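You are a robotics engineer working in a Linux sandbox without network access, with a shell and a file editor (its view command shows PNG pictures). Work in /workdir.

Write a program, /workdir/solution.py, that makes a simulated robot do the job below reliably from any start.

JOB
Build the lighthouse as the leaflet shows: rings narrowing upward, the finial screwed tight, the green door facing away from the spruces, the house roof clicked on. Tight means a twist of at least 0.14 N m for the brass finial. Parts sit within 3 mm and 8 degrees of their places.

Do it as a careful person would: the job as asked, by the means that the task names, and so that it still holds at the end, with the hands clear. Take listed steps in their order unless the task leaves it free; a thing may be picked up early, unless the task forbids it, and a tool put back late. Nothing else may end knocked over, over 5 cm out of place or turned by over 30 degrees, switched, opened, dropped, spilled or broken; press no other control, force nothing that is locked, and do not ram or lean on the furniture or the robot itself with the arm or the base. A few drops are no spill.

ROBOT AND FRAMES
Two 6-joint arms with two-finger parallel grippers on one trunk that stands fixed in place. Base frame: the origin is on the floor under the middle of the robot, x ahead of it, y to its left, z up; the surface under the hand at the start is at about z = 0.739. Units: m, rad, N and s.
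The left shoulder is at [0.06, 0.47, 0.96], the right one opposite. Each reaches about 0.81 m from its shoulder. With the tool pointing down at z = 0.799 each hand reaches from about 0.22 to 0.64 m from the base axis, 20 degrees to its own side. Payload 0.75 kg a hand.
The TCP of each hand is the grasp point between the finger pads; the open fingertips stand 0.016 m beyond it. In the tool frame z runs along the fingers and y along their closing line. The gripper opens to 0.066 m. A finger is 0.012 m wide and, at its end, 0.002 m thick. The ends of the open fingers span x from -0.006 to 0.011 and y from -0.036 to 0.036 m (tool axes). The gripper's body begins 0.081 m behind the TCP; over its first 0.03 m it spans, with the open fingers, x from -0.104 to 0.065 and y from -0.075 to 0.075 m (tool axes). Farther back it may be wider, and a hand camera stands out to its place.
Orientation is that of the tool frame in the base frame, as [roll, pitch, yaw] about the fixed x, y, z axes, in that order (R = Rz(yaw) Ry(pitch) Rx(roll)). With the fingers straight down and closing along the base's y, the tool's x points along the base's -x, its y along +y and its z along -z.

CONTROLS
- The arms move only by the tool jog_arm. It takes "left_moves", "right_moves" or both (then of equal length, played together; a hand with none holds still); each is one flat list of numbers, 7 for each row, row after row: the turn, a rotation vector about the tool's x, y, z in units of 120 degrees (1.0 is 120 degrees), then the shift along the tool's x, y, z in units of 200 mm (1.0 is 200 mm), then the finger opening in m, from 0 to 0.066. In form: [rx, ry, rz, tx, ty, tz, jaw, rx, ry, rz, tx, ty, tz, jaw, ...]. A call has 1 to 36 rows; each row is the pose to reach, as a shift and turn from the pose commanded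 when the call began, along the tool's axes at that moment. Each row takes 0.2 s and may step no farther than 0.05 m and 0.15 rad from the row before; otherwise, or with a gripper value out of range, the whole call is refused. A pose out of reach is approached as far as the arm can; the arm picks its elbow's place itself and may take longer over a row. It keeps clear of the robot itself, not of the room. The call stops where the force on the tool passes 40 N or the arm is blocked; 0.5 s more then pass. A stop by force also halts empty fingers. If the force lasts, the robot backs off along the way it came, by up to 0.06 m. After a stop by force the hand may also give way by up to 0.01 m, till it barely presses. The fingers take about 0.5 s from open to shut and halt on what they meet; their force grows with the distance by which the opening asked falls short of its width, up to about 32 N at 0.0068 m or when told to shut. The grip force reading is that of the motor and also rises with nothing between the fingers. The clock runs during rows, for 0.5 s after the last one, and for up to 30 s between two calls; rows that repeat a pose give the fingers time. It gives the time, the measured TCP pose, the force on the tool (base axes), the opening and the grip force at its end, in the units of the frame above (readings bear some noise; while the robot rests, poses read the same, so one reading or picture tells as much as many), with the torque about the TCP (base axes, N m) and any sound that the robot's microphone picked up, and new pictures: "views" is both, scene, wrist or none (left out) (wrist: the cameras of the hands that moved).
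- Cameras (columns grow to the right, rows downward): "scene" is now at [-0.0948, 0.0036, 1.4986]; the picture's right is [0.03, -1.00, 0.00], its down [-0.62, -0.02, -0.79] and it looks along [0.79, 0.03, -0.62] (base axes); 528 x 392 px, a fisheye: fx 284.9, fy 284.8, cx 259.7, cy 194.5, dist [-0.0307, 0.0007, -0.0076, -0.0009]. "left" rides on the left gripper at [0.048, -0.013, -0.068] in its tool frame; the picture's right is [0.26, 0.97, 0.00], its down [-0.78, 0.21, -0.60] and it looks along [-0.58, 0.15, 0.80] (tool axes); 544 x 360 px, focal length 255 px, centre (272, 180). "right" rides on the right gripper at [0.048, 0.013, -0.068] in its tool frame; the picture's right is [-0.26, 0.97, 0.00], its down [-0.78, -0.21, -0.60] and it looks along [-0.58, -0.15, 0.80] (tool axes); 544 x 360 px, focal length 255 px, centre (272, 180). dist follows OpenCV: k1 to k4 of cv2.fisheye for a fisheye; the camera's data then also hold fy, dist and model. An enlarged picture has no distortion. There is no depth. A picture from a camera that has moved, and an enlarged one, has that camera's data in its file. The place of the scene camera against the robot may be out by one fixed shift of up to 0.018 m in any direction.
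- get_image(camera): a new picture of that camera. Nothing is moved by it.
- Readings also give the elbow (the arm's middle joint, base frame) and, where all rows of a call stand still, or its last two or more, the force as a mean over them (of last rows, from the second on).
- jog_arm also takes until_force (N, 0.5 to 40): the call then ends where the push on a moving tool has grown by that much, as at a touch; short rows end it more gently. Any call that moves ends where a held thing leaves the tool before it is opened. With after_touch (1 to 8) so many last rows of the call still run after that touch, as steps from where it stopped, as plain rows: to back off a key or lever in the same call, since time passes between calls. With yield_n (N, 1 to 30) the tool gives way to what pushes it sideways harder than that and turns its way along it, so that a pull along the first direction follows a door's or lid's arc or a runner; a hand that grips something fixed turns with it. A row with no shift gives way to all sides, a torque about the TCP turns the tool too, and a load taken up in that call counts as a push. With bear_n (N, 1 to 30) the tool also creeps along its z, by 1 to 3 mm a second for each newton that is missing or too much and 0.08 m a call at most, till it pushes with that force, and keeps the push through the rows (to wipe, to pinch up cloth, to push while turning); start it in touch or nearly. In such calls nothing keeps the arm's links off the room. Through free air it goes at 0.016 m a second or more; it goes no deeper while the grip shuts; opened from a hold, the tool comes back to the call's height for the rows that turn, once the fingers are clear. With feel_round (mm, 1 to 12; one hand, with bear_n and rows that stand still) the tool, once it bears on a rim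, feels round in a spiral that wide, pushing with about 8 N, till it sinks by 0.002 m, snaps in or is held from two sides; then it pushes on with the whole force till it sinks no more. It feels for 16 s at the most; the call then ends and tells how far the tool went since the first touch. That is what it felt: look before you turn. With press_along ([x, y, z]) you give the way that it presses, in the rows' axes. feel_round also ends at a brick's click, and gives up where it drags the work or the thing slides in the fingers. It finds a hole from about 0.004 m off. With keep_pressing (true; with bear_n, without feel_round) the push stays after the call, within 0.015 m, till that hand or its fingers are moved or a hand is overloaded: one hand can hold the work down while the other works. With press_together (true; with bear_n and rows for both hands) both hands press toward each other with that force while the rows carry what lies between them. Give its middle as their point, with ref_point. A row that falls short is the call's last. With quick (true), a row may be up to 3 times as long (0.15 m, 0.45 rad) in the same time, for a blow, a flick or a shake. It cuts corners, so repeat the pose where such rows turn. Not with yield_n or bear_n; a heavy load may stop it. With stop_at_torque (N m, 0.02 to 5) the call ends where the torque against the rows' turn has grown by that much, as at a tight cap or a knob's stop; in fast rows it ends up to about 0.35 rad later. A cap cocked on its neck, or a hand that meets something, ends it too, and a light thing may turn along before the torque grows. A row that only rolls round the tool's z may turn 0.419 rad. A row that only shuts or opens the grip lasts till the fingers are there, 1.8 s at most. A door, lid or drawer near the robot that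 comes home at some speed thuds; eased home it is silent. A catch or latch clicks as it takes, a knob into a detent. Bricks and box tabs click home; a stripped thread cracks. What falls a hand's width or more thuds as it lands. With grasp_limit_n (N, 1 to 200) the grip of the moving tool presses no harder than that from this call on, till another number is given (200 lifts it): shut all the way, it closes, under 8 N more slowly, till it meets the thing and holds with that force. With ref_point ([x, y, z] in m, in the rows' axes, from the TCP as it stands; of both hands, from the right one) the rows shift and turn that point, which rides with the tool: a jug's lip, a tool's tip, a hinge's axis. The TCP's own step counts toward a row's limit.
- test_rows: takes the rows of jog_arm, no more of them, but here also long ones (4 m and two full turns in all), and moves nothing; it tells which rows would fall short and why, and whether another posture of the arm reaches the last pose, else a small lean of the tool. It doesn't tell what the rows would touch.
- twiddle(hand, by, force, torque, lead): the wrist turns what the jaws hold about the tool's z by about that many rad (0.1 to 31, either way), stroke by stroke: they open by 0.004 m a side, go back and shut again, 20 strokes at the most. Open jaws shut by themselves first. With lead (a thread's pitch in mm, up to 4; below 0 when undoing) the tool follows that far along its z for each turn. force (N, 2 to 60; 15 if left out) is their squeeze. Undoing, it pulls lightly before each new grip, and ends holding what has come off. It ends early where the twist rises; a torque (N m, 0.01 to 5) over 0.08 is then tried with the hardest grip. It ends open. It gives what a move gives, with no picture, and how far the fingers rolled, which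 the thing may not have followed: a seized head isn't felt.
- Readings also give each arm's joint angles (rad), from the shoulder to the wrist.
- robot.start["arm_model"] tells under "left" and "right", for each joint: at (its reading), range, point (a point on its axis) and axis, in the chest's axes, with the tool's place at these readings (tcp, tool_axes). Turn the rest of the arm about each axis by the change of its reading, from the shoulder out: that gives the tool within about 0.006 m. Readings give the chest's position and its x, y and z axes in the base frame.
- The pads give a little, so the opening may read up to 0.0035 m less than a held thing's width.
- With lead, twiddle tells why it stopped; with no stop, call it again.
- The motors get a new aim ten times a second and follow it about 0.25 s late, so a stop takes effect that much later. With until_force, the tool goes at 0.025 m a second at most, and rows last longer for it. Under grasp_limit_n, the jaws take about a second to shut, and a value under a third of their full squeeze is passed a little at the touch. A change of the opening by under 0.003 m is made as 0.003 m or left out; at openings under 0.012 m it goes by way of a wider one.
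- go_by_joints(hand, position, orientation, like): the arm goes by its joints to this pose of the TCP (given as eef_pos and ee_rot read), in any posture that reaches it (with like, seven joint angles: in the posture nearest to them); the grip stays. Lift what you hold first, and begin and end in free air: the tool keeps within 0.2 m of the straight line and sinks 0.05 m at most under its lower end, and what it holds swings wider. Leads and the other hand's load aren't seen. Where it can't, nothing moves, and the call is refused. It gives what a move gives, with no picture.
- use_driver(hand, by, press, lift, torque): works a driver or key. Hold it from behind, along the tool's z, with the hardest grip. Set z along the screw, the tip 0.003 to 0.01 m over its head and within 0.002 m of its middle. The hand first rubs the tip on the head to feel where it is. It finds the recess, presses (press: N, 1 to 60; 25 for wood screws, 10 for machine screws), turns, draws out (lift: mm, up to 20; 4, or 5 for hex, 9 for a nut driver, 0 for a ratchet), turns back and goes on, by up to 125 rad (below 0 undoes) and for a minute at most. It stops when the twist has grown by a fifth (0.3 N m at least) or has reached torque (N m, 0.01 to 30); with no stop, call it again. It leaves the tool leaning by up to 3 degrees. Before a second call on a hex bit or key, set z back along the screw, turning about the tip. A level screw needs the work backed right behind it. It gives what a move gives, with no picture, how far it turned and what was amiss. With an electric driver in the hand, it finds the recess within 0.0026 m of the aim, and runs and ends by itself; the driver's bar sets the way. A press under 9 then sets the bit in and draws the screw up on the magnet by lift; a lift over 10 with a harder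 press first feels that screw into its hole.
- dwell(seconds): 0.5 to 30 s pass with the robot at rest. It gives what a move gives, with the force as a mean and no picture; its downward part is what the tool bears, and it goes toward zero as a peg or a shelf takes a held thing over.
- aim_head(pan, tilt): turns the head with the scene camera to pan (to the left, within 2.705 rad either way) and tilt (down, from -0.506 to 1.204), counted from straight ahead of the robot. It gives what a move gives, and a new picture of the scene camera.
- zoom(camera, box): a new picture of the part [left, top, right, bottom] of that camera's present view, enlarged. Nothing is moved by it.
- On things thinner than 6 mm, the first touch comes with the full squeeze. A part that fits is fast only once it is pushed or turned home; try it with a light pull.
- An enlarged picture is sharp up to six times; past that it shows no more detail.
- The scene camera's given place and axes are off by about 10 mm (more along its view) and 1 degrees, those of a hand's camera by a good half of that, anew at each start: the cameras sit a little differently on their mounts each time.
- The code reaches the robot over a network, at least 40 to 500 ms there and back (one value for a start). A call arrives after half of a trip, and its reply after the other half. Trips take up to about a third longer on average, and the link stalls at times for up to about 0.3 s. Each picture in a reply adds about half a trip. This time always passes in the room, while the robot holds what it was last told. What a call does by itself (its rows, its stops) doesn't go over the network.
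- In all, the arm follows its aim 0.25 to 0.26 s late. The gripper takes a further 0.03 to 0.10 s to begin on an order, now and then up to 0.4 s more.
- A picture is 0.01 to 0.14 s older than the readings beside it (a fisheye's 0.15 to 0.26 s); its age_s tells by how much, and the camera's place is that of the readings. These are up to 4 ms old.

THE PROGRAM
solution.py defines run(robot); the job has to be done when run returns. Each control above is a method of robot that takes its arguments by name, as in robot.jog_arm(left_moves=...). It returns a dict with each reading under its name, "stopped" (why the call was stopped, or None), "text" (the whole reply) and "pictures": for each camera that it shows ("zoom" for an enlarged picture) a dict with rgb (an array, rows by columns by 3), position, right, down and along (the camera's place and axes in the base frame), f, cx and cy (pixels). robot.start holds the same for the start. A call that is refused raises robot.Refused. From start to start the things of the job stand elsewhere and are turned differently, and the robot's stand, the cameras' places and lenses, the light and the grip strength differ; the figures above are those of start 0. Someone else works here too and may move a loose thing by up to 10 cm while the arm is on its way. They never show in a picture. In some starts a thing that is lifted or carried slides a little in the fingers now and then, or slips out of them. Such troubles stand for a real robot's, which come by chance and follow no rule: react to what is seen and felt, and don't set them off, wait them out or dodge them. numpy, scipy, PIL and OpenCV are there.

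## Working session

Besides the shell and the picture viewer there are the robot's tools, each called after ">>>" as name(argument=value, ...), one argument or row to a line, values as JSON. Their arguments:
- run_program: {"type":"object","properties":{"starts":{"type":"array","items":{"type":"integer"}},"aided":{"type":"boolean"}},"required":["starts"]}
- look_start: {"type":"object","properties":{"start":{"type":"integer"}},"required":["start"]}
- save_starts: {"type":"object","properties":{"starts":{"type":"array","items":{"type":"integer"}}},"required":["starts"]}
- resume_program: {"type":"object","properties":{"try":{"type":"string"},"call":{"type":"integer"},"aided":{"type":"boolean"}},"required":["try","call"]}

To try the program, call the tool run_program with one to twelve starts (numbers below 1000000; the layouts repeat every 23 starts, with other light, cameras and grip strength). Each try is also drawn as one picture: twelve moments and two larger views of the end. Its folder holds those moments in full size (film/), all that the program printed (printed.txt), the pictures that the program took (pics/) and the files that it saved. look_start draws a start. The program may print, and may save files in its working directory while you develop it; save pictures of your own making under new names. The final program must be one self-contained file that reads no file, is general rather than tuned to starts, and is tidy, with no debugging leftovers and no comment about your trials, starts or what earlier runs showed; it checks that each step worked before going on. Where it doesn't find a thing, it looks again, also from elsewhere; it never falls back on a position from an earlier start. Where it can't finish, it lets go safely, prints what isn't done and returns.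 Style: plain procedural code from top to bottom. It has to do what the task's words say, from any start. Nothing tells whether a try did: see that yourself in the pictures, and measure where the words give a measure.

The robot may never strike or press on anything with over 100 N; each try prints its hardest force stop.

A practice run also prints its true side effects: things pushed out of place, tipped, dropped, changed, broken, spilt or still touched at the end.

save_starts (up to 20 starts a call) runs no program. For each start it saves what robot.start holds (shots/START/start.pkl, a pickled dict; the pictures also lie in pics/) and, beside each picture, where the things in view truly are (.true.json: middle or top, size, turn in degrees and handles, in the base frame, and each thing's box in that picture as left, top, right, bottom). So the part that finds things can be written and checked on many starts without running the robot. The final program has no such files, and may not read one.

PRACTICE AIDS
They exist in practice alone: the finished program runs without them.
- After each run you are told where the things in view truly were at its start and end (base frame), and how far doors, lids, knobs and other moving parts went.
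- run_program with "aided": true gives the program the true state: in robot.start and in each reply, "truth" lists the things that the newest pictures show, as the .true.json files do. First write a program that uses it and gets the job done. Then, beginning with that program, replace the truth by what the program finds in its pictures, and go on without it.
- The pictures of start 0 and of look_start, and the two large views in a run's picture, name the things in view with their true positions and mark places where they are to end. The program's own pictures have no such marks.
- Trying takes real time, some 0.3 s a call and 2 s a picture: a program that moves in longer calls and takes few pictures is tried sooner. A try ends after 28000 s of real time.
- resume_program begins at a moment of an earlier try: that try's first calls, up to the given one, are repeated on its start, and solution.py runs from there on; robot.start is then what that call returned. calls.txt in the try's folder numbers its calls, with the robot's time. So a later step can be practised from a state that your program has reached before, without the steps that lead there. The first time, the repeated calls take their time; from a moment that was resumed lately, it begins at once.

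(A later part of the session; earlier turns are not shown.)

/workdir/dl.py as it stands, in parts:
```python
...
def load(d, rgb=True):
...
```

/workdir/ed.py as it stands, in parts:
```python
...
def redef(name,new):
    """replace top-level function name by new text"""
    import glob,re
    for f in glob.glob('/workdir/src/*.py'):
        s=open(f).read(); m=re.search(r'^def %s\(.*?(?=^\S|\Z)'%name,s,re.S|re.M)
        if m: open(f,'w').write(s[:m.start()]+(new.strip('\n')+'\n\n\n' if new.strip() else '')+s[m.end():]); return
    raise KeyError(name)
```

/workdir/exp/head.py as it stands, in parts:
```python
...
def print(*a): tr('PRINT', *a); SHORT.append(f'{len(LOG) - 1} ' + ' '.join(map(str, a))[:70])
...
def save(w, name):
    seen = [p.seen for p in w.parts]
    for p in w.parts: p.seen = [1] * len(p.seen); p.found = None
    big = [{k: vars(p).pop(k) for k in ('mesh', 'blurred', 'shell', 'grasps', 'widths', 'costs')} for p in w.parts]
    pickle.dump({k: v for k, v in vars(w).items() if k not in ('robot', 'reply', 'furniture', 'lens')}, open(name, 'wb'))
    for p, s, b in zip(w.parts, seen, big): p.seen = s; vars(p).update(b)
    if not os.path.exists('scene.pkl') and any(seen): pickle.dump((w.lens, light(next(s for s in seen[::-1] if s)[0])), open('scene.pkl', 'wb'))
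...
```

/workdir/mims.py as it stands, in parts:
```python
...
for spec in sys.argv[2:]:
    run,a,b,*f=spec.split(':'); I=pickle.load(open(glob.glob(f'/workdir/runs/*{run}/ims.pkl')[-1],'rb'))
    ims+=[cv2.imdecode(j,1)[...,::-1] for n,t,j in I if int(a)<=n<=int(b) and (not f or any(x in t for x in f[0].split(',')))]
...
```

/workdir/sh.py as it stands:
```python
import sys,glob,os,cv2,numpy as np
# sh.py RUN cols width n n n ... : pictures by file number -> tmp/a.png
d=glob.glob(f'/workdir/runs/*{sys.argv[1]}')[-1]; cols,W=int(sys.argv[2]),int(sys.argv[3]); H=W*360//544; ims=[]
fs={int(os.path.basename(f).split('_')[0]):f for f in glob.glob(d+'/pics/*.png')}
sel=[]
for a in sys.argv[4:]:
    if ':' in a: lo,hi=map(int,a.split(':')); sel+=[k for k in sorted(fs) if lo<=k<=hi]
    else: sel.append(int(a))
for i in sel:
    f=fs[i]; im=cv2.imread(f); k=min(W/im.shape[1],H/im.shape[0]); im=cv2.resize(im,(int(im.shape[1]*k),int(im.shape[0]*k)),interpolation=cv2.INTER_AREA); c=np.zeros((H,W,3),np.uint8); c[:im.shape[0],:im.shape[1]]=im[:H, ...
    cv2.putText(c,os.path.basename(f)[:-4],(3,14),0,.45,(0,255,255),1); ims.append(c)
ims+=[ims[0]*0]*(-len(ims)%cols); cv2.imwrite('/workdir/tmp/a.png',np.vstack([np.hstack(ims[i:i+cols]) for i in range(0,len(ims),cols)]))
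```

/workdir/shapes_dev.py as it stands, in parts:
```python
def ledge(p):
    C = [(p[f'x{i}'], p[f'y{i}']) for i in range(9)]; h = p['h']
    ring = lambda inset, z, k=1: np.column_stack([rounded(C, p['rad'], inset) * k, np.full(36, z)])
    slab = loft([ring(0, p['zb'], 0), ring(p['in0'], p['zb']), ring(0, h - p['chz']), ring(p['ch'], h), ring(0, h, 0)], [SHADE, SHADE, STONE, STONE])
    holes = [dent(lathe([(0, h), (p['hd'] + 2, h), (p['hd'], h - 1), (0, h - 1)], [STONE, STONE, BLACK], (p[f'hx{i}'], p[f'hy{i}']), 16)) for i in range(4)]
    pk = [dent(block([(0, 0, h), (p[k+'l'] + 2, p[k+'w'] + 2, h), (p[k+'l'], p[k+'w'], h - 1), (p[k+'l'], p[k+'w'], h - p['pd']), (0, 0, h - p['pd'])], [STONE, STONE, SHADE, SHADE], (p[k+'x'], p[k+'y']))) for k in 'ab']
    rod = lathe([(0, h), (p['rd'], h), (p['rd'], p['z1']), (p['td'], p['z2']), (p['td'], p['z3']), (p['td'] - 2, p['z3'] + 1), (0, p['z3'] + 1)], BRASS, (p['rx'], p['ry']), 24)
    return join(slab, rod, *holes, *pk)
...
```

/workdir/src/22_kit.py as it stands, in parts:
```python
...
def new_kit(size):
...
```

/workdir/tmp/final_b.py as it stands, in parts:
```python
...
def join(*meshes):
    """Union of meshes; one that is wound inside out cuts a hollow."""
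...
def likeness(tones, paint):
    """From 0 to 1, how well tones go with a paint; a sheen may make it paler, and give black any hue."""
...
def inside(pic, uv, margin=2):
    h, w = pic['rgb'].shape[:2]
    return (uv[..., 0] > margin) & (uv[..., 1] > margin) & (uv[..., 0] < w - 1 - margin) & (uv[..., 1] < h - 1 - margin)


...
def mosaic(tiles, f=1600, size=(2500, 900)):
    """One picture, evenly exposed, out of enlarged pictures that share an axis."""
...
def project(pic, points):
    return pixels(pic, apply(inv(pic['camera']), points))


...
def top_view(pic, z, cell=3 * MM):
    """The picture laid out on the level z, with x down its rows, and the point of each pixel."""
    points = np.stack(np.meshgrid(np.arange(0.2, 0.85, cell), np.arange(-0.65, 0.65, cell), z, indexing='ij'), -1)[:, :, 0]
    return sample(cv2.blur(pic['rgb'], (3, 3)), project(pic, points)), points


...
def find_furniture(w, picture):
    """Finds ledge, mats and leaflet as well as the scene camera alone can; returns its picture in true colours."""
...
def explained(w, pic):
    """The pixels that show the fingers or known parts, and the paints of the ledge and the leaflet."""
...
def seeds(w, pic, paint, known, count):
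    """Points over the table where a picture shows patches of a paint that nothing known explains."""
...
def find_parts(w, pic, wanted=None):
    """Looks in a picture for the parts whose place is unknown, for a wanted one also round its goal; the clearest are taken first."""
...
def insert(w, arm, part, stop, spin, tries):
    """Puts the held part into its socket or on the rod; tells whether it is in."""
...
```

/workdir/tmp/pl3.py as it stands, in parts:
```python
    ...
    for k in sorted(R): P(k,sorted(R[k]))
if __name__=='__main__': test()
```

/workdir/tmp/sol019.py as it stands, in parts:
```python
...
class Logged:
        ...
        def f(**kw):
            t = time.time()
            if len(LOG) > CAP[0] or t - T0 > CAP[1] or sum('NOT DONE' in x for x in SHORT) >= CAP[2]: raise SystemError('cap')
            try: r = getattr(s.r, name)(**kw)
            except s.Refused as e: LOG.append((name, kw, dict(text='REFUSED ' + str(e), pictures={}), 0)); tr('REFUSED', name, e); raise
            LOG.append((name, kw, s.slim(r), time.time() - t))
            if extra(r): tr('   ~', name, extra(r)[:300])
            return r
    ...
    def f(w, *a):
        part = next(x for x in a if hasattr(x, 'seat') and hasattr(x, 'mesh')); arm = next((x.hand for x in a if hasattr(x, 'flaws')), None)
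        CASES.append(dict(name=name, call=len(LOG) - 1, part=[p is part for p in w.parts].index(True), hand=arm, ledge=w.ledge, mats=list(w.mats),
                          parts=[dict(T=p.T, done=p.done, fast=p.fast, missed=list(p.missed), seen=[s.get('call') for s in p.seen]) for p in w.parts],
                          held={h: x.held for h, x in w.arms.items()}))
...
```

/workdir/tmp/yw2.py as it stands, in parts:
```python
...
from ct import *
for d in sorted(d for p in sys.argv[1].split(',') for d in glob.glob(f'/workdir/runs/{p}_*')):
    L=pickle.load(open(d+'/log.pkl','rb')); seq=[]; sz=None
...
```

```bash
cd /workdir && python sh.py 052_start1009 4 400 94:106; cat src/50_survey.py; grep -n "def locate" -A32 src/*.py | cut -d- -f3- | cut -c1-150; head -c 600 runs/052_start1009/calls.txt; cat runs/052_start1009/pics/097_zoom.json
```

```text
# ---------------------------------------------------------------- the view from the head


def mosaic(tiles, f=1600, size=(2500, 900)):
    """One picture, evenly exposed, out of enlarged pictures that share an axis."""
    rgb, cover = np.zeros(size[::-1] + (3,), np.float32), np.zeros(size[::-1], bool)
    cx, cy = size[0] / 2, size[1] / 2
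    for tile in tiles:
        k = f / tile['f']
        A = np.array([[k, 0, cx - 0.5 - k * (tile['cx'] - 0.5)], [0, k, cy - 0.5 - k * (tile['cy'] - 0.5)]])
        part = cv2.warpAffine(tile['rgb'], A, size, flags=cv2.INTER_CUBIC, borderMode=cv2.BORDER_REPLICATE)
        new = cv2.warpAffine(np.full(tile['rgb'].shape[:2], 255, np.uint8), A, size) == 255
        both = new & cover
        gain = np.median((rgb[both] + 1) / (part[both] + 1.0)) if both.any() else 1.0
        rgb[new & ~cover] = part[new & ~cover] * gain
        cover |= new
    return {**tiles[0], 'rgb': rgb, 'f': f, 'cx': cx, 'cy': cy}


def project(pic, points):
    return pixels(pic, apply(inv(pic['camera']), points))


def on_level(pic, uv, z):
    """Where the rays through pixels meet the level z."""
    rays = np.insert((uv - pic['centre']) / pic['f'], 2, 1, -1) @ pic['camera'][:3, :3].T
    return pic['camera'][:3, 3] + rays * (z - pic['camera'][2, 3]) / rays[..., 2:]


def on_ray(T, camera, z):
    """T moved along its line of sight to the level z."""
    ray = (T - camera)[:3, 3]
    return shifted(T, ray * (z - T[2, 3]) / ray[2])


def top_view(pic, z, cell=3 * MM):
    """The picture laid out on the level z, with x down its rows, and the point of each pixel."""
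    points = np.stack(np.meshgrid(np.arange(0.2, 0.85, cell), np.arange(-0.65, 0.65, cell), z, indexing='ij'), -1)[:, :, 0]
    return sample(cv2.blur(pic['rgb'], (3, 3)), project(pic, points)), points


def paint_map(pic, mesh, T, canvas=None):
    """The paint that a mesh at T shows at each pixel; 255 where it shows none."""
    canvas = np.full(pic['rgb'].shape[:2], 255, np.uint8) if canvas is None else canvas
    V = apply(T, mesh['V'])
    front = np.flatnonzero(((mesh['N'] @ T[:3, :3].T) * V[mesh['F'][:, 0]]).sum(1) < 0)
    corners = np.int32(np.clip(pixels(pic, V), -1e4, 1e4) * 16)[mesh['F']]
    for face in front:
        cv2.fillConvexPoly(canvas, corners[face], int(mesh['paint'][face]), cv2.LINE_8, 4)
    return canvas


def stone_gain(pic, T):
    """The gains that give the ledge, seen at T, its usual colour."""
    return STONE_COLOUR / np.median(pic['rgb'][paint_map(pic, LEDGE, T) == STONE], axis=0)


def find_flat(shown, points, mesh, weights):
    """Rough pose of a flat thing in a top view, from the weight that each of its paints has in shown."""
    above = dict(rgb=np.zeros((129, 129, 3)), f=100 / (3 * MM), centre=np.array([64, 64]))
    shown = np.pad(np.float32(shown), 64)
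    best = (-np.inf,)
    for yaw in np.arange(0, 360, 3) * DEG:
        T = scaled(pose(about(2, yaw)), USUAL_SIZE)
        paints = paint_map(above, mesh, pose(np.array([Y, X, -Z]), 100 * Z) @ T)
        around = cv2.dilate(np.uint8(paints != 255), np.ones((7, 7)))
        pattern = np.select([paints == paint for paint in weights], list(weights.values()), -1.0 * around)
        _, score, _, (column, row) = cv2.minMaxLoc(cv2.matchTemplate(shown, np.float32(pattern), cv2.TM_CCORR))
        if score > best[0]:
            best = score, shifted(T, points[row, column])
    return best[1]


def find_ledge(pic, table):
    view, points = top_view(pic, table + DECK * MM)
    pale = np.log(view.min(2) + 8)
    pale = np.clip((pale - np.median(pale)) / 0.25 - 1, -1, 1)
    return find_flat(pale, points - Z * DECK * MM, LEDGE, {STONE: 1, SHADE: -4})


def find_mats(pic, ledge):
    """Rough poses of the green mats to the left and to the right of the ledge."""
    view, points = top_view(pic, ledge[2, 3] + MAT_THICKNESS * MM)
    green = 2 * likeness(tone(view), MAT) - 1
    return [scaled(find_flat(green * (side * (points[..., 1] - ledge[1, 3]) > 0), points - Z * MAT_THICKNESS * MM, PAD, {MAT: 1}),
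                   ledge[2, 2] / USUAL_SIZE) for side in (1, -1)]


def find_leaflet(pic, ledge):
    """The ends of the line on which the leaflet stands: the near edge of the large white patch behind the ledge."""
    red, blue, light = tone(pic['rgb'])
    white = (light > 0.1) & (np.abs(red) < 0.09) & (np.abs(blue + 0.03) < 0.09)
    white &= cv2.erode(paint_map(pic, LEDGE, inv(pic['camera']) @ ledge), np.ones((15, 15))) == 255
    _, labels, stats, _ = cv2.connectedComponentsWithStats(cv2.morphologyEx(np.uint8(white), cv2.MORPH_CLOSE, np.ones((3, 61))))
    card = labels == 1 + stats[1:, cv2.CC_STAT_AREA].argmax()
    columns = np.flatnonzero(card.any(0))
    foot = on_level(pic, np.stack([columns, len(card) - card[::-1, columns].argmax(0)], 1), ledge[2, 3])
    slope, offset = siegelslopes(foot[::4, 0], foot[::4, 1])
    y = foot[np.abs(foot[:, 0] - offset - slope * foot[:, 1]) < 0.08, 1]
    return np.array([[offset + slope * end, end, ledge[2, 3]] for end in (y.min(), y.max())])


def behind(leaflet, points):
    """How far points lie behind the line on which the leaflet stands; below zero also beside the leaflet."""
    a, b = leaflet
    return np.where((a[1] < points[..., 1]) & (points[..., 1] < b[1]), np.cross(points - a, unit(b - a))[..., 2], -1)


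def find_tabletop(pic, leaflet):
    """The pixels of a top view that lie over the table and not behind the leaflet."""
    view, points = top_view(pic, leaflet[0, 2] + 0.025)
    red, blue, light = tone(view)
    alike = np.uint8(np.hypot(red - np.median(red), blue - np.median(blue)) + (light < -1.5) < 0.15)
    top = cv2.fillConvexPoly(0 * alike, cv2.convexHull(cv2.findNonZero(cv2.erode(alike, np.ones((7, 7))))), 1) > 0
    return top & (behind(leaflet, points) < 0.02)


def zoom(w, u, v, half=43):
    """An enlarged picture of the scene camera round the direction (u, v, 1), which its fisheye bends."""
    lens = w.lens
    off_axis = max(np.hypot(u, v), 1e-9)
    angle = np.arctan(off_axis)
    bent = angle * np.polyval([*lens['dist'][::-1], 1], angle ** 2) / off_axis * lens['f']
    half = half / (1 + u * u) * lens['f'] / 285
    centre = np.clip([lens['cx'] + bent * u, lens['cy'] + bent * v], half, np.array(lens['rgb'].shape[1::-1]) - half)
    return w.robot.zoom(camera='scene', box=[int(edge) for edge in (*centre - half, *centre + half)])['pictures']['zoom']


def survey(w):
    """A detailed picture of the whole table."""
    far, near = (0, -0.25, 0.25, -0.5, 0.5), (-0.125, 0.125, -0.375, 0.375, -0.625, 0.625)
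    return mosaic([zoom(w, u, -0.125) for u in far] + [zoom(w, u, 0.1) for u in near])


def scene_picture(w, point=None, half=25):
    """What the head sees round a point, or of the whole table."""
    picture = survey(w) if point is None else zoom(w, *pixels(dict(f=1, centre=0), apply(inv(w.head), point)), half)
    return dict(prepare(picture, w.gain), camera=w.head)


def fit_flat(pic, mesh, T, growth=1e-5, stretch=1e-5, others=()):
    """The support that a thing on the table finds near T, and its pose there."""
    sight = dict(pic=pic, mesh=mesh, others=others, place=lambda x: inv(pic['camera']) @ scaled(level_nudge(T, x), 1 + x[3], x[4]))
    x = fit([sight], [0.01, 0.01, 0.05, growth, stretch], (16, 10, 6, 4))[0]
    return SimpleNamespace(score=sight['support'], T=pic['camera'] @ sight['place'](x))


def best_of(fits):
    return max(fits, key=lambda found: found.score)


def fit_mat(pic, T):
    return fit_flat(pic, PAD, T, 0.004, 0.02)


def rides(w, part):
    """Whether a part is on the ledge."""
    return part.T is not None and outside(LEDGE_RIM, apply(inv(w.ledge) @ part.T, [part.middle]))[0] < 0


def place_ledge(w, T):
    """Notes that the ledge, with the parts on it, is now at T; tells how far it has moved."""
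    moved = norm(apply(T - w.ledge, LEDGE['V']), axis=1).max()
    for part in w.parts:
        if rides(w, part):
            part.T, part.seen = T @ inv(w.ledge) @ part.T, part.seen if moved < 2 * MM else []
    w.ledge = T
    w.furniture = furniture(w)
    return moved


def watch_ledge(w):
    """Brings the place of the ledge up to date; tells how far it has moved."""
    def tried(T):
        return fit_flat(pic, LEDGE, T, others=[(part.mesh, inv(w.head) @ T @ inv(w.ledge) @ part.T) for part in riders])

    riders = [part for part in w.parts if rides(w, part)]
    pic = scene_picture(w, w.ledge[:3, 3], 55)
    found = tried(w.ledge)
    if found.score < 0.55:
        pic = scene_picture(w)
        guesses = sorted((slide(pic, LEDGE, inv(w.head) @ w.ledge @ pose(about(2, yaw)), 0.15, cells=45)
                          for yaw in np.arange(0, 360, 3) * DEG), key=lambda guess: -guess[0])
        found = best_of([found, *(tried(on_ray(w.head @ T, w.head, w.ledge[2, 3])) for _, T in guesses[:8])])
    return place_ledge(w, found.T)


def find_furniture(w, picture):
    """Finds ledge, mats and leaflet as well as the scene camera alone can; returns its picture in true colours."""
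    pic = prepare(picture)
    w.head = pic['camera'] = pic['given']
    rough = find_ledge(pic, w.table)
    w.gain = stone_gain(pic, inv(w.head) @ rough)
    pic = dict(prepare(picture, w.gain), camera=w.head)
    w.ledge = fit_flat(pic, LEDGE, rough, 0.04).T
    w.mats = [fit_mat(pic, T).T for T in find_mats(pic, w.ledge)]
    w.leaflet = find_leaflet(pic, w.ledge)
    w.tabletop = find_tabletop(pic, w.leaflet)
    w.furniture = furniture(w)
    return pic


src/70_handle.py:4:def locate(w, part):
    """Looks for a part that is not where it was, from the head and then from the hands."""
    watch_ledge(w)
    pic = scene_picture(w)
    review(w, pic)
    find_parts(w, pic, part)
    for arm in w.arms.values():
        for x, y in ((0.62, 0.08), (0.68, 0.25), (0.65, 0.45), (0.4, 0.45), (0.4, 0.15)):
            if part.T is None:
                options = view_poses(w, obstacles(w), arm, np.array([x, y * SIDE[arm.hand], w.table]), 0.27, 0.03)
                for q in sorted(options, key=lambda q: (links(arm.hand, q)[0] @ arm.mount)[2, 2])[:1]:
                    travel(w, arm, q)
                    find_parts(w, hand_picture(w, arm), part)
        park(w, arm)
    if part.T is None:
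        raise Mishap('it is nowhere to be seen')


def inspect(w, arm, part):
    """Corrects the pose of a part by a picture from the hand; if that fails again where the head clearly sees it, the head is trusted."""
    found = refine(w, part, [*part.seen, hand_picture(w, arm)], part.T)
    if part.name == 'house' and sits(part, turned_round(found.T), part.T, np.inf, 45 * DEG):  # only the door tells front from back
        found.T = turned_round(found.T)
    if found.support > 0.5 or found.sights[-1]['support'] > 0.3 and sits(part, found.T, part.T, 4 * MM, 10 * DEG):
        part.T = found.T
    elif not misses(part, part.T):
        part.missed.append(part.T)
        part.T = None
        raise Mishap('it is not where it was')


def opening(w, room, hand, T, least):
    """How far to open the fingers with the tool at T: wider than the least, as far as there is room."""
1 5.5 s jog_arm
2 6.4 s go_by_joints
3 11.2 s jog_arm
4 12.2 s go_by_joints
5 13.6 s aim_head
6 15.5 s dwell
7 15.7 s zoom
8 16.1 s zoom
9 16.5 s zoom
10 16.8 s zoom
11 17.2 s zoom
12 17.5 s zoom
13 17.9 s zoom
14 18.2 s zoom
15 18.6 s zoom
16 19.0 s zoom
17 19.3 s zoom
18 28.9 s jog_arm
19 29.1 s get_image
20 32.1 s jog_arm
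21 32.4 s get_image
22 37.5 s jog_arm
23 37.7 s get_image
24 42.4 s jog_arm
25 42.7 s get_image
26 46.2 s jog_arm
27 46.4 s get_image
28 53.7 s jog_arm
29 54.0 s get_image
30 57.5 s jog_arm
31 57.7 s get_image
32 63.4 s jog_arm
33 63.6 s get_image
34 67.4 s jog_arm
35 67.7{"position": [-0.111, 0.0, 1.474], "right": [0.0004, -1.0, 0.0], "down": [-0.7841, -0.0003, -0.6206], "along": [0.6206, 0.0003, -0.7841], "f": 1656.1, "cx": 701.4, "cy": 486.1, "age_s": 0.198}
```

View /workdir/tmp/a.png

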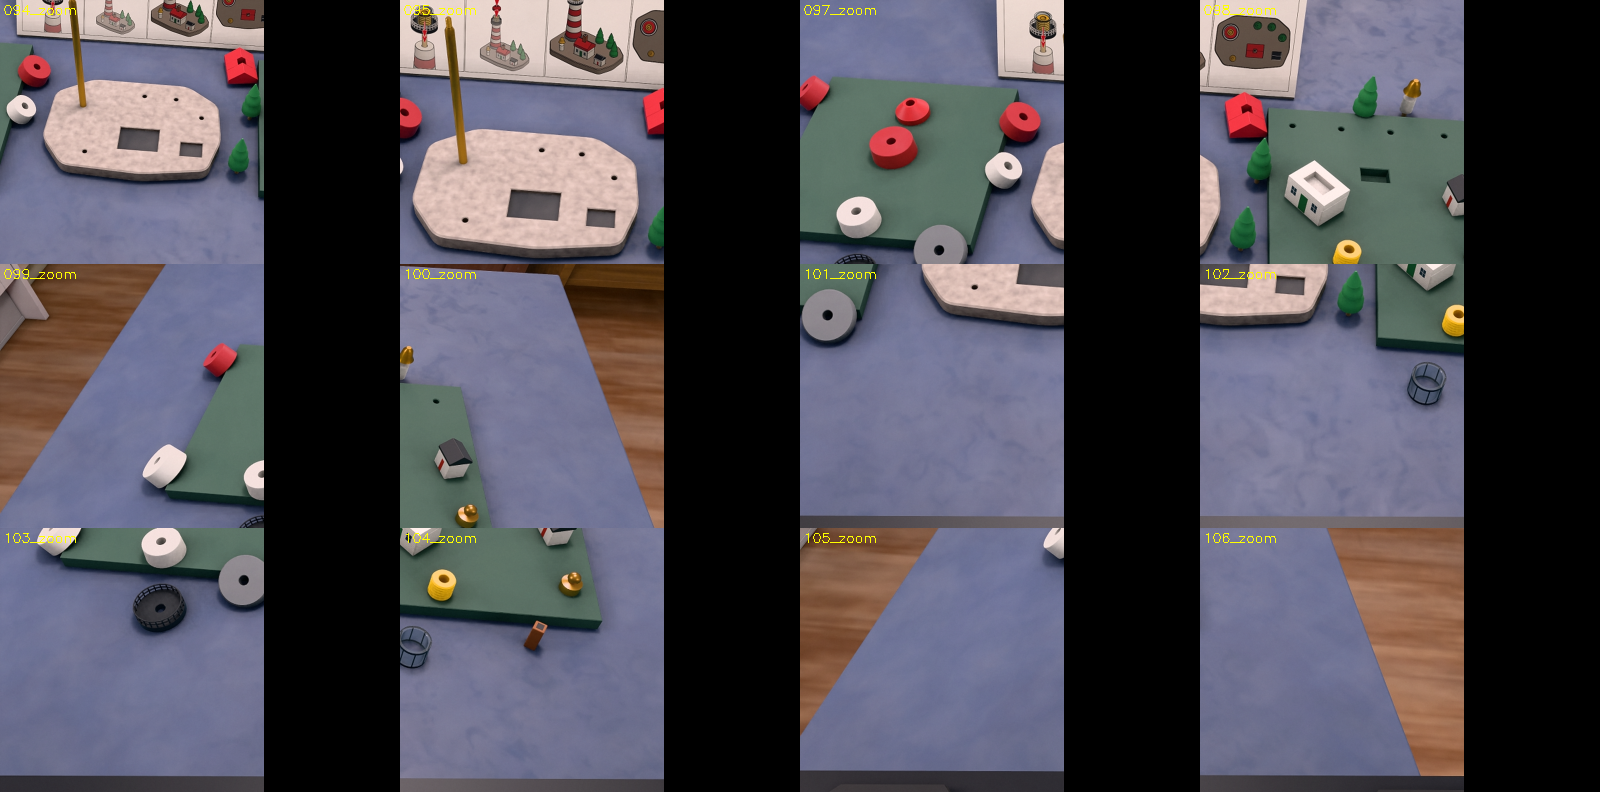

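```bash
cd /workdir && grep -n "def get_bearings" -A40 src/55_calibrate.py | cut -d- -f2- | head -50; grep -n "def new_kit" -A32 src/22_kit.py | cut -d- -f2-; cat > tmp/ch1.py <<'E'
import sys,glob,os,json; sys.path.insert(0,'/workdir')
import types
S=types.ModuleType('S'); exec(''.join(open(f).read() for f in sorted(glob.glob('/workdir/src/*.py'))),S.__dict__); globals().update({k:v for k,v in S.__dict__.items() if k[0]!='_'})
from PIL import Image
cv2.setNumThreads(1); np.set_printoptions(precision=3,suppress=True,linewidth=160)
def files(run):
    d=glob.glob(f'/workdir/runs/*{run}')[-1]
    return {int(os.path.basename(f).split('_')[0]):f for f in glob.glob(d+'/pics/*.png')}
def ld(f): return dict(json.load(open(f[:-4]+'.json')),rgb=np.array(Image.open(f).convert('RGB')))
def surveys(run):
    fs=files(run); ks=sorted(fs); out=[]; cur=[]
    for k in ks+[None]:
        if k is not None and 'zoom' in fs[k]: cur.append(k)
        else:
            if len(cur)>=11: out.append(cur)
            cur=[]
    return fs,out
def world(run,n=0,sl=slice(0,11)):
    fs,out=surveys(run); w=SimpleNamespace(table=0.739,parts=[],furniture=None,arms={})
    pic=S.find_furniture(w,mosaic([ld(fs[k]) for k in out[n][sl]])); w.size=w.ledge[2,2]; w.table=w.ledge[2,3]; w.parts=S.new_kit(w.size)
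    return w,pic
if __name__=='__main__':
    w,pic=world('052_start1009'); print(w.gain,w.size)
    S.find_parts(w,pic); print([p.name for p in w.parts if p.T is None])
    ch=next(p for p in w.parts if p.name=='chimney'); print(ch.T, ch.paints); ch.T=None
    uv=project(pic,np.array([0.362,-0.303,0.755])).astype(int); known=explained(w,pic)
    print(seeds(w,pic,BRICK,known,6))
    cut=lambda a:a[uv[1]-70:uv[1]+70,uv[0]-70:uv[0]+70]
    view,points=top_view(pic,w.table+.025)
    a=np.hstack([cut(pic['rgb']).clip(0,255),np.dstack([cut(likeness(pic['tone'],BRICK))*255]*3)]).astype(np.uint8)
    b=(view.clip(0,255)*(0.5+0.5*w.tabletop[...,None])).astype(np.uint8)
    Image.fromarray(np.vstack([cv2.resize(a,(868,434)),cv2.resize(b,(868,434))])).save('/workdir/tmp/a.png')
E
python tmp/ch1.py
```

```text
101:def get_bearings(w):
    """Surveys the table and calibrates both arms against it."""
    park_both(w)
    w.robot.aim_head(pan=0.0, tilt=0.9)
    note(w, w.robot.dwell(seconds=1.0))
    scene, rounds = find_furniture(w, survey(w)), []
    for arm in w.arms.values():
        shots = look_round(w, arm)
        while watch_ledge(w) > 3 * MM:
            scene = find_furniture(w, survey(w))
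            shots = look_round(w, arm)
        find_mount(arm, shots)
        gain = np.median([stone_gain(pic, inv(pic['camera']) @ w.ledge) for pic in shots[:8]], axis=0)
        arm.gain = arm.gain * gain / gain[1]
        rounds.append((w.ledge, [scene, *(dict(pic, rgb=pic['rgb'] * np.float32(gain / gain[1])) for pic in shots)]))
    calibrate(w, rounds)
    scene = scene_picture(w)
    w.leaflet = find_leaflet(scene, w.ledge)
    w.tabletop = find_tabletop(scene, w.leaflet)
    w.furniture = furniture(w)
    w.parts = new_kit(w.size)
    find_parts(w, scene)
    put_hardest_first(w)


161:def new_kit(size):
    parts = [new_part(step, size) for step in STEPS]
    for below, part in zip(parts, parts[1:]):
        if (below.seat[:2] == part.seat[:2]).all():
            part.base = below
    return parts


[0.941 1.032 1.011] 0.9922378954763612
['chimney']
None [4]
[array([ 0.236, -0.584,  0.764]), array([0.344, 0.64 , 0.764]), array([ 0.257, -0.596,  0.764]), array([0.368, 0.634, 0.764]), array([0.404, 0.631, 0.764]), array([ 0.368, -0.332,  0.764])]
```

View /workdir/tmp/a.png

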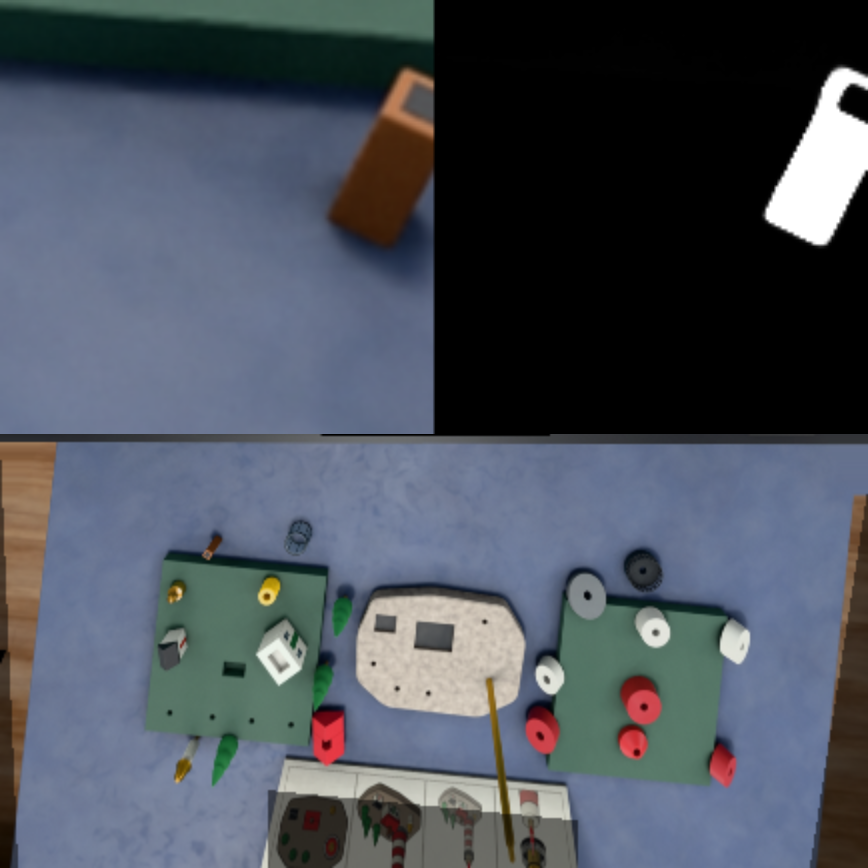

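```bash
cd /workdir; cat > tmp/ch2.py <<'E'
from ch1 import *
fs,out=surveys('052_start1009'); print([(o[0],len(o)) for o in out][:8]); a=out[4][-1]; print(*[k for k in sorted(fs) if a<k<out[5][0]])
E
cd tmp && python ch2.py > o.txt; cat o.txt; cd ..; python sh.py 052_start1009 4 400 $(tail -1 tmp/o.txt); grep -n "def view_poses" -A22 src/*.py | cut -d- -f3-; grep -n "def sample" -A8 src/*.py | cut -d- -f3-; grep -n "def inside" -A4 src/*.py | cut -d- -f3-; grep -n tabletop src/*.py | cut -c1-160
```

```text
[(9, 11), (94, 25), (350, 39), (458, 14), (504, 13), (549, 13), (594, 13), (639, 13)]
518 520 523 526 529 533 535 539 541 543
src/55_calibrate.py:67:def view_poses(w, room, arm, point, distance, margin):
    """Joint angles, with margin to spare all round, from which a hand's camera sees point past the fingers."""
    bearing = np.arctan2(*(point - SHOULDER[arm.hand])[1::-1])
    heading, lean, roll = np.array(list(itertools.product((-40, 0, 40), (0, 25, 50), (0, -45, 45, -90, 90, -150, 150)))).T * DEG
    T = tool(point, bearing + heading, lean, roll)
    T = shifted(T, -T[:, :3, :3] @ apply(arm.mount, distance * unit(Z - 0.25 * Y)))
    q = joints_for(arm.hand, T)
    q = q[(leeway(q) > 0.1) & (T[:, 2, 3] > w.table + 0.11 + margin)]
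    return q[clearance(w, room, arm.hand, q, WIDE, enough=margin) >= margin]


def hand_picture(w, arm):
    picture = w.robot.get_image(camera=arm.hand)['pictures'][arm.hand]
    return dict(prepare(picture, arm.gain), hand=arm.hand, angles=arm.angles, gap=arm.gap, camera=arm.tcp @ arm.mount,
                screens=[finger_screen(arm, arm.gap)])


def look_round(w, arm):
    """Pictures of the ledge and of the arm's own mat, from postures that differ as much as they can, well away from the rod."""
    berth = lathe([(0, 0), (100, 0), (100, ROD_TOP), (0, ROD_TOP)], BRASS, ROD)
    room = cKDTree(np.concatenate([w.furniture, apply(w.ledge, shell(berth['V'], 5 * MM))]))
    shots = []
    for T, count in ((w.ledge, 8), (w.mats[HANDS.index(arm.hand)], 4)):
src/30_fit.py:14:def sample(image, uv):
    uv = np.ascontiguousarray(uv, np.float32)
    return cv2.remap(image, uv, None, cv2.INTER_LINEAR, borderMode=cv2.BORDER_REPLICATE)


def cross(a, b):
    return a[..., [1, 2, 0]] * b[..., [2, 0, 1]] - a[..., [2, 0, 1]] * b[..., [1, 2, 0]]


src/30_fit.py:9:def inside(pic, uv, margin=2):
    h, w = pic['rgb'].shape[:2]
    return (uv[..., 0] > margin) & (uv[..., 1] > margin) & (uv[..., 0] < w - 1 - margin) & (uv[..., 1] < h - 1 - margin)


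src/50_survey.py:109:def find_tabletop(pic, leaflet):
src/50_survey.py:198:    w.tabletop = find_tabletop(pic, w.leaflet)
src/52_parts.py:128:    """From 0.3 to 1, how much each pixel of a picture differs from the usual tone of the tabletop."""
src/52_parts.py:131:    usual = np.median(flat[(w.tabletop > 0) & inside(pic, project(pic, points))], axis=0)
src/52_parts.py:143:    blob = (cv2.GaussianBlur(shown, (0, 0), 4 if paint >= WHITE else 2.2) - cv2.GaussianBlur(shown, (0, 0), 16)) * w.tabletop
src/55_calibrate.py:119:    w.tabletop = find_tabletop(scene, w.leaflet)
```

View /workdir/tmp/a.png

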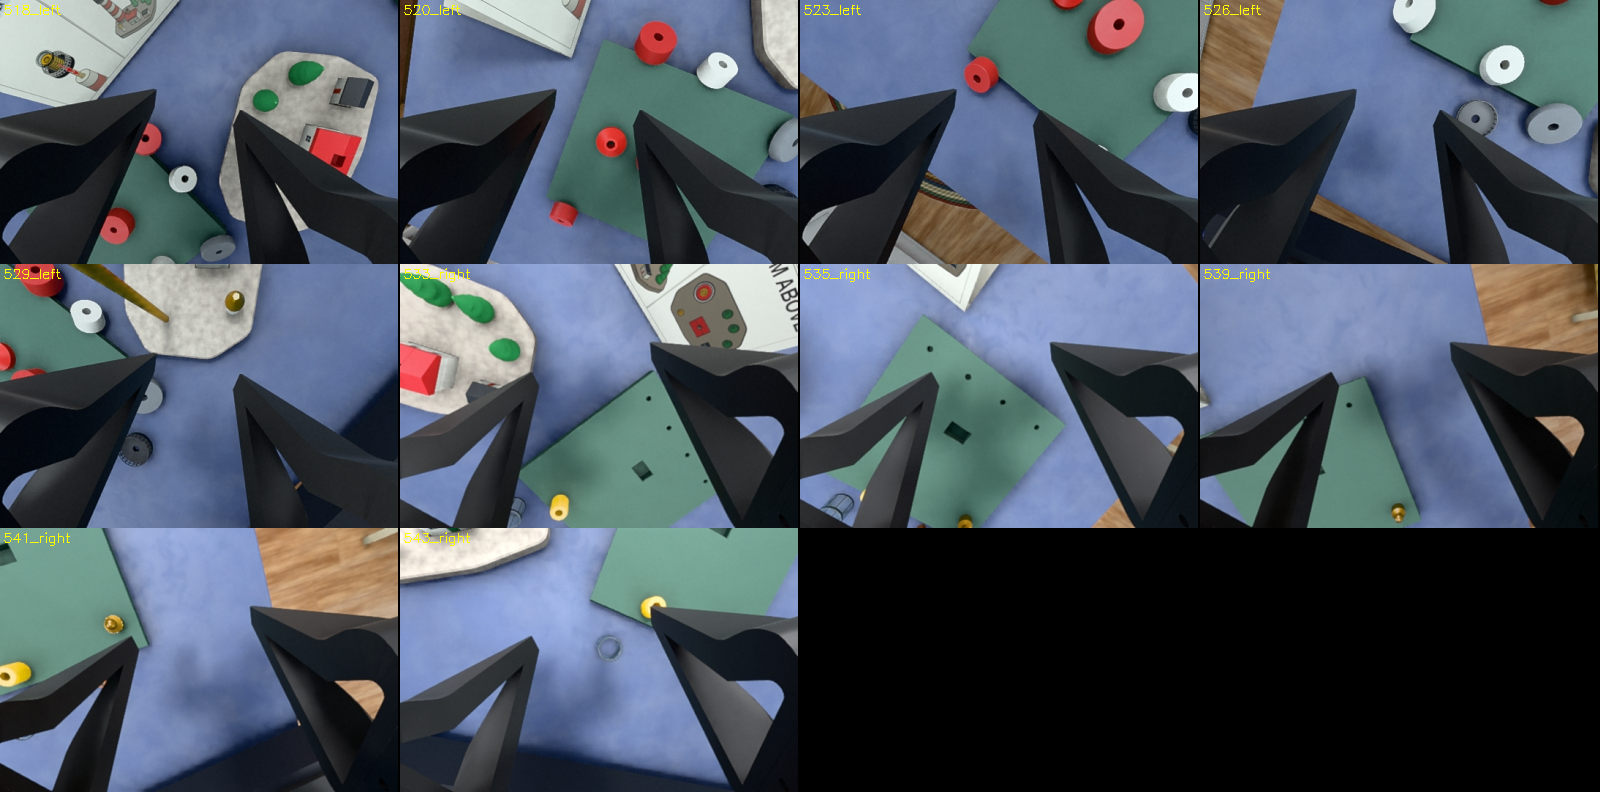

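```bash
cd /workdir && cp -r src tmp/src_B && cat ed.py && grep -n "def new_part" -A22 src/22_kit.py | cut -d- -f2-; cat > tmp/e1.py <<'E'
import sys; sys.path.insert(0,'/workdir')
def rep(f,a,b):
    p='/workdir/src/'+f; s=open(p).read(); assert s.count(a)==1,(f,a); open(p,'w').write(s.replace(a,b))
rep('50_survey.py','''    alike = np.uint8(np.hypot(red - np.median(red), blue - np.median(blue)) + (light < -1.5) < 0.15)
    top = cv2.fillConvexPoly(0 * alike, cv2.convexHull(cv2.findNonZero(cv2.erode(alike, np.ones((7, 7))))), 1) > 0
''','''    alike = (np.hypot(red - np.median(red), blue - np.median(blue)) < 0.15) & (light > -1.5) & inside(pic, project(pic, points))
    core = cv2.erode(np.uint8(alike), np.ones((7, 7)), borderValue=0)
    top = cv2.fillConvexPoly(0 * core, cv2.convexHull(cv2.findNonZero(core)), 1) > 0
''')
E
python tmp/e1.py; cat > tmp/ch3.py <<'E'
from ch1 import *
import pickle
ims=[]
runs=[os.path.basename(d) for p in ('030','031','048','049','050','052') for d in sorted(glob.glob(f'/workdir/runs/{p}_*'))]
for run in runs[int(sys.argv[1])::2]:
    try: w,pic=world(run)
    except Exception as e: print(run,repr(e)); continue
    view,points=top_view(pic,w.table+.025); b=view.clip(0,255).astype(np.uint8).copy()
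    cv2.drawContours(b,cv2.findContours(np.uint8(w.tabletop),cv2.RETR_LIST,cv2.CHAIN_APPROX_NONE)[0],-1,(255,255,0),1)
    cv2.putText(b,run,(100,14),0,.5,(255,255,0),1); Image.fromarray(b).save(f'/workdir/tmp/tt_{run}.png')
E
cd tmp; rm -f tt_0*.png; time (python ch3.py 0 & python ch3.py 1; wait); python - <<'E'
import glob,cv2,numpy as np
ims=[cv2.resize(cv2.imread(f),(330,165),interpolation=cv2.INTER_AREA) for f in sorted(glob.glob('tt_0*.png'))]; ims+=[ims[0]*0]*(-len(ims)%5)
cv2.imwrite('a.png',np.vstack([np.hstack(ims[i:i+5]) for i in range(0,len(ims),5)]))
E
```

```text
def sub(f,a,b,n=1):
    import glob; f=(glob.glob(f'/workdir/src/{f}*') or [f])[0]
    s=open(f).read(); assert s.count(a)>=1,(f,a); assert n==0 or s.count(a)==n,(f,a,s.count(a)); open(f,'w').write(s.replace(a,b))
def redef(name,new):
    """replace top-level function name by new text"""
    import glob,re
    for f in glob.glob('/workdir/src/*.py'):
        s=open(f).read(); m=re.search(r'^def %s\(.*?(?=^\S|\Z)'%name,s,re.S|re.M)
        if m: open(f,'w').write(s[:m.start()]+(new.strip('\n')+'\n\n\n' if new.strip() else '')+s[m.end():]); return
    raise KeyError(name)
140:def new_part(step, size):
    name, at, height, socket, turns, grips = step
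    mesh, blurred = (dict(meshes[name], V=meshes[name]['V'] * size) for meshes in (MESHES, BLURRED))
    a, b, c = mesh['V'][mesh['F']].transpose(1, 0, 2)
    area = norm(np.cross(b - a, c - a), axis=1)
    middle = area @ (a + b + c) / 3 / area.sum() * Z
    grasps, widths, costs = grasps_of(grips, size)
    costs += UNCLEAR_END_ON.get(name, 0) * (np.abs(grasps[:, 2, :3] @ [-0.55, 0, 0.83]) > 0.92)
    if name == 'bell post':  # leaning fingers let it cock in its hole
        costs += 5 * (grasps[:, 2, 2] > -0.9)
    openings = np.minimum(np.ptp(mesh['V'] @ grasps[:, :3, 1].T, axis=0) + 0.012, WIDE)
    faces = [face for face in faces_of(mesh['V'] - middle, turns == ROUND) if face[2] < 0.9 or name not in REVERSIBLE]
    return SimpleNamespace(
        name=name, mesh=mesh, blurred=blurred, middle=middle, radius=norm(mesh['V'] - middle, axis=1).max(),
        paints=np.flatnonzero(np.bincount(mesh['paint'], area * ~np.isin(mesh['paint'], (SHEEN, DARK, GLASS))) > 0.25 * area.sum()),
        shell=shell(mesh['V'], 2 * MM), faces=faces, round=turns == ROUND, on_rod=at == ROD, boxy=height == HOUSE_FOOT,
        seat=np.array([*at, height]) * MM * size, socket=(socket or ROD_STEP - height) * MM * size,
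        turns=pose(about(2, np.arange(turns) * 2 * np.pi / turns)), grasps=grasps, widths=widths, openings=openings, costs=costs,
        T=None, seen=[], missed=[], blocked=0, tries=0, base=None, fast=name not in FASTENED, done=False)


def new_kit(size):
    parts = [new_part(step, size) for step in STEPS]
real	1m14.969s
user	2m25.412s
sys	0m1.017s
```

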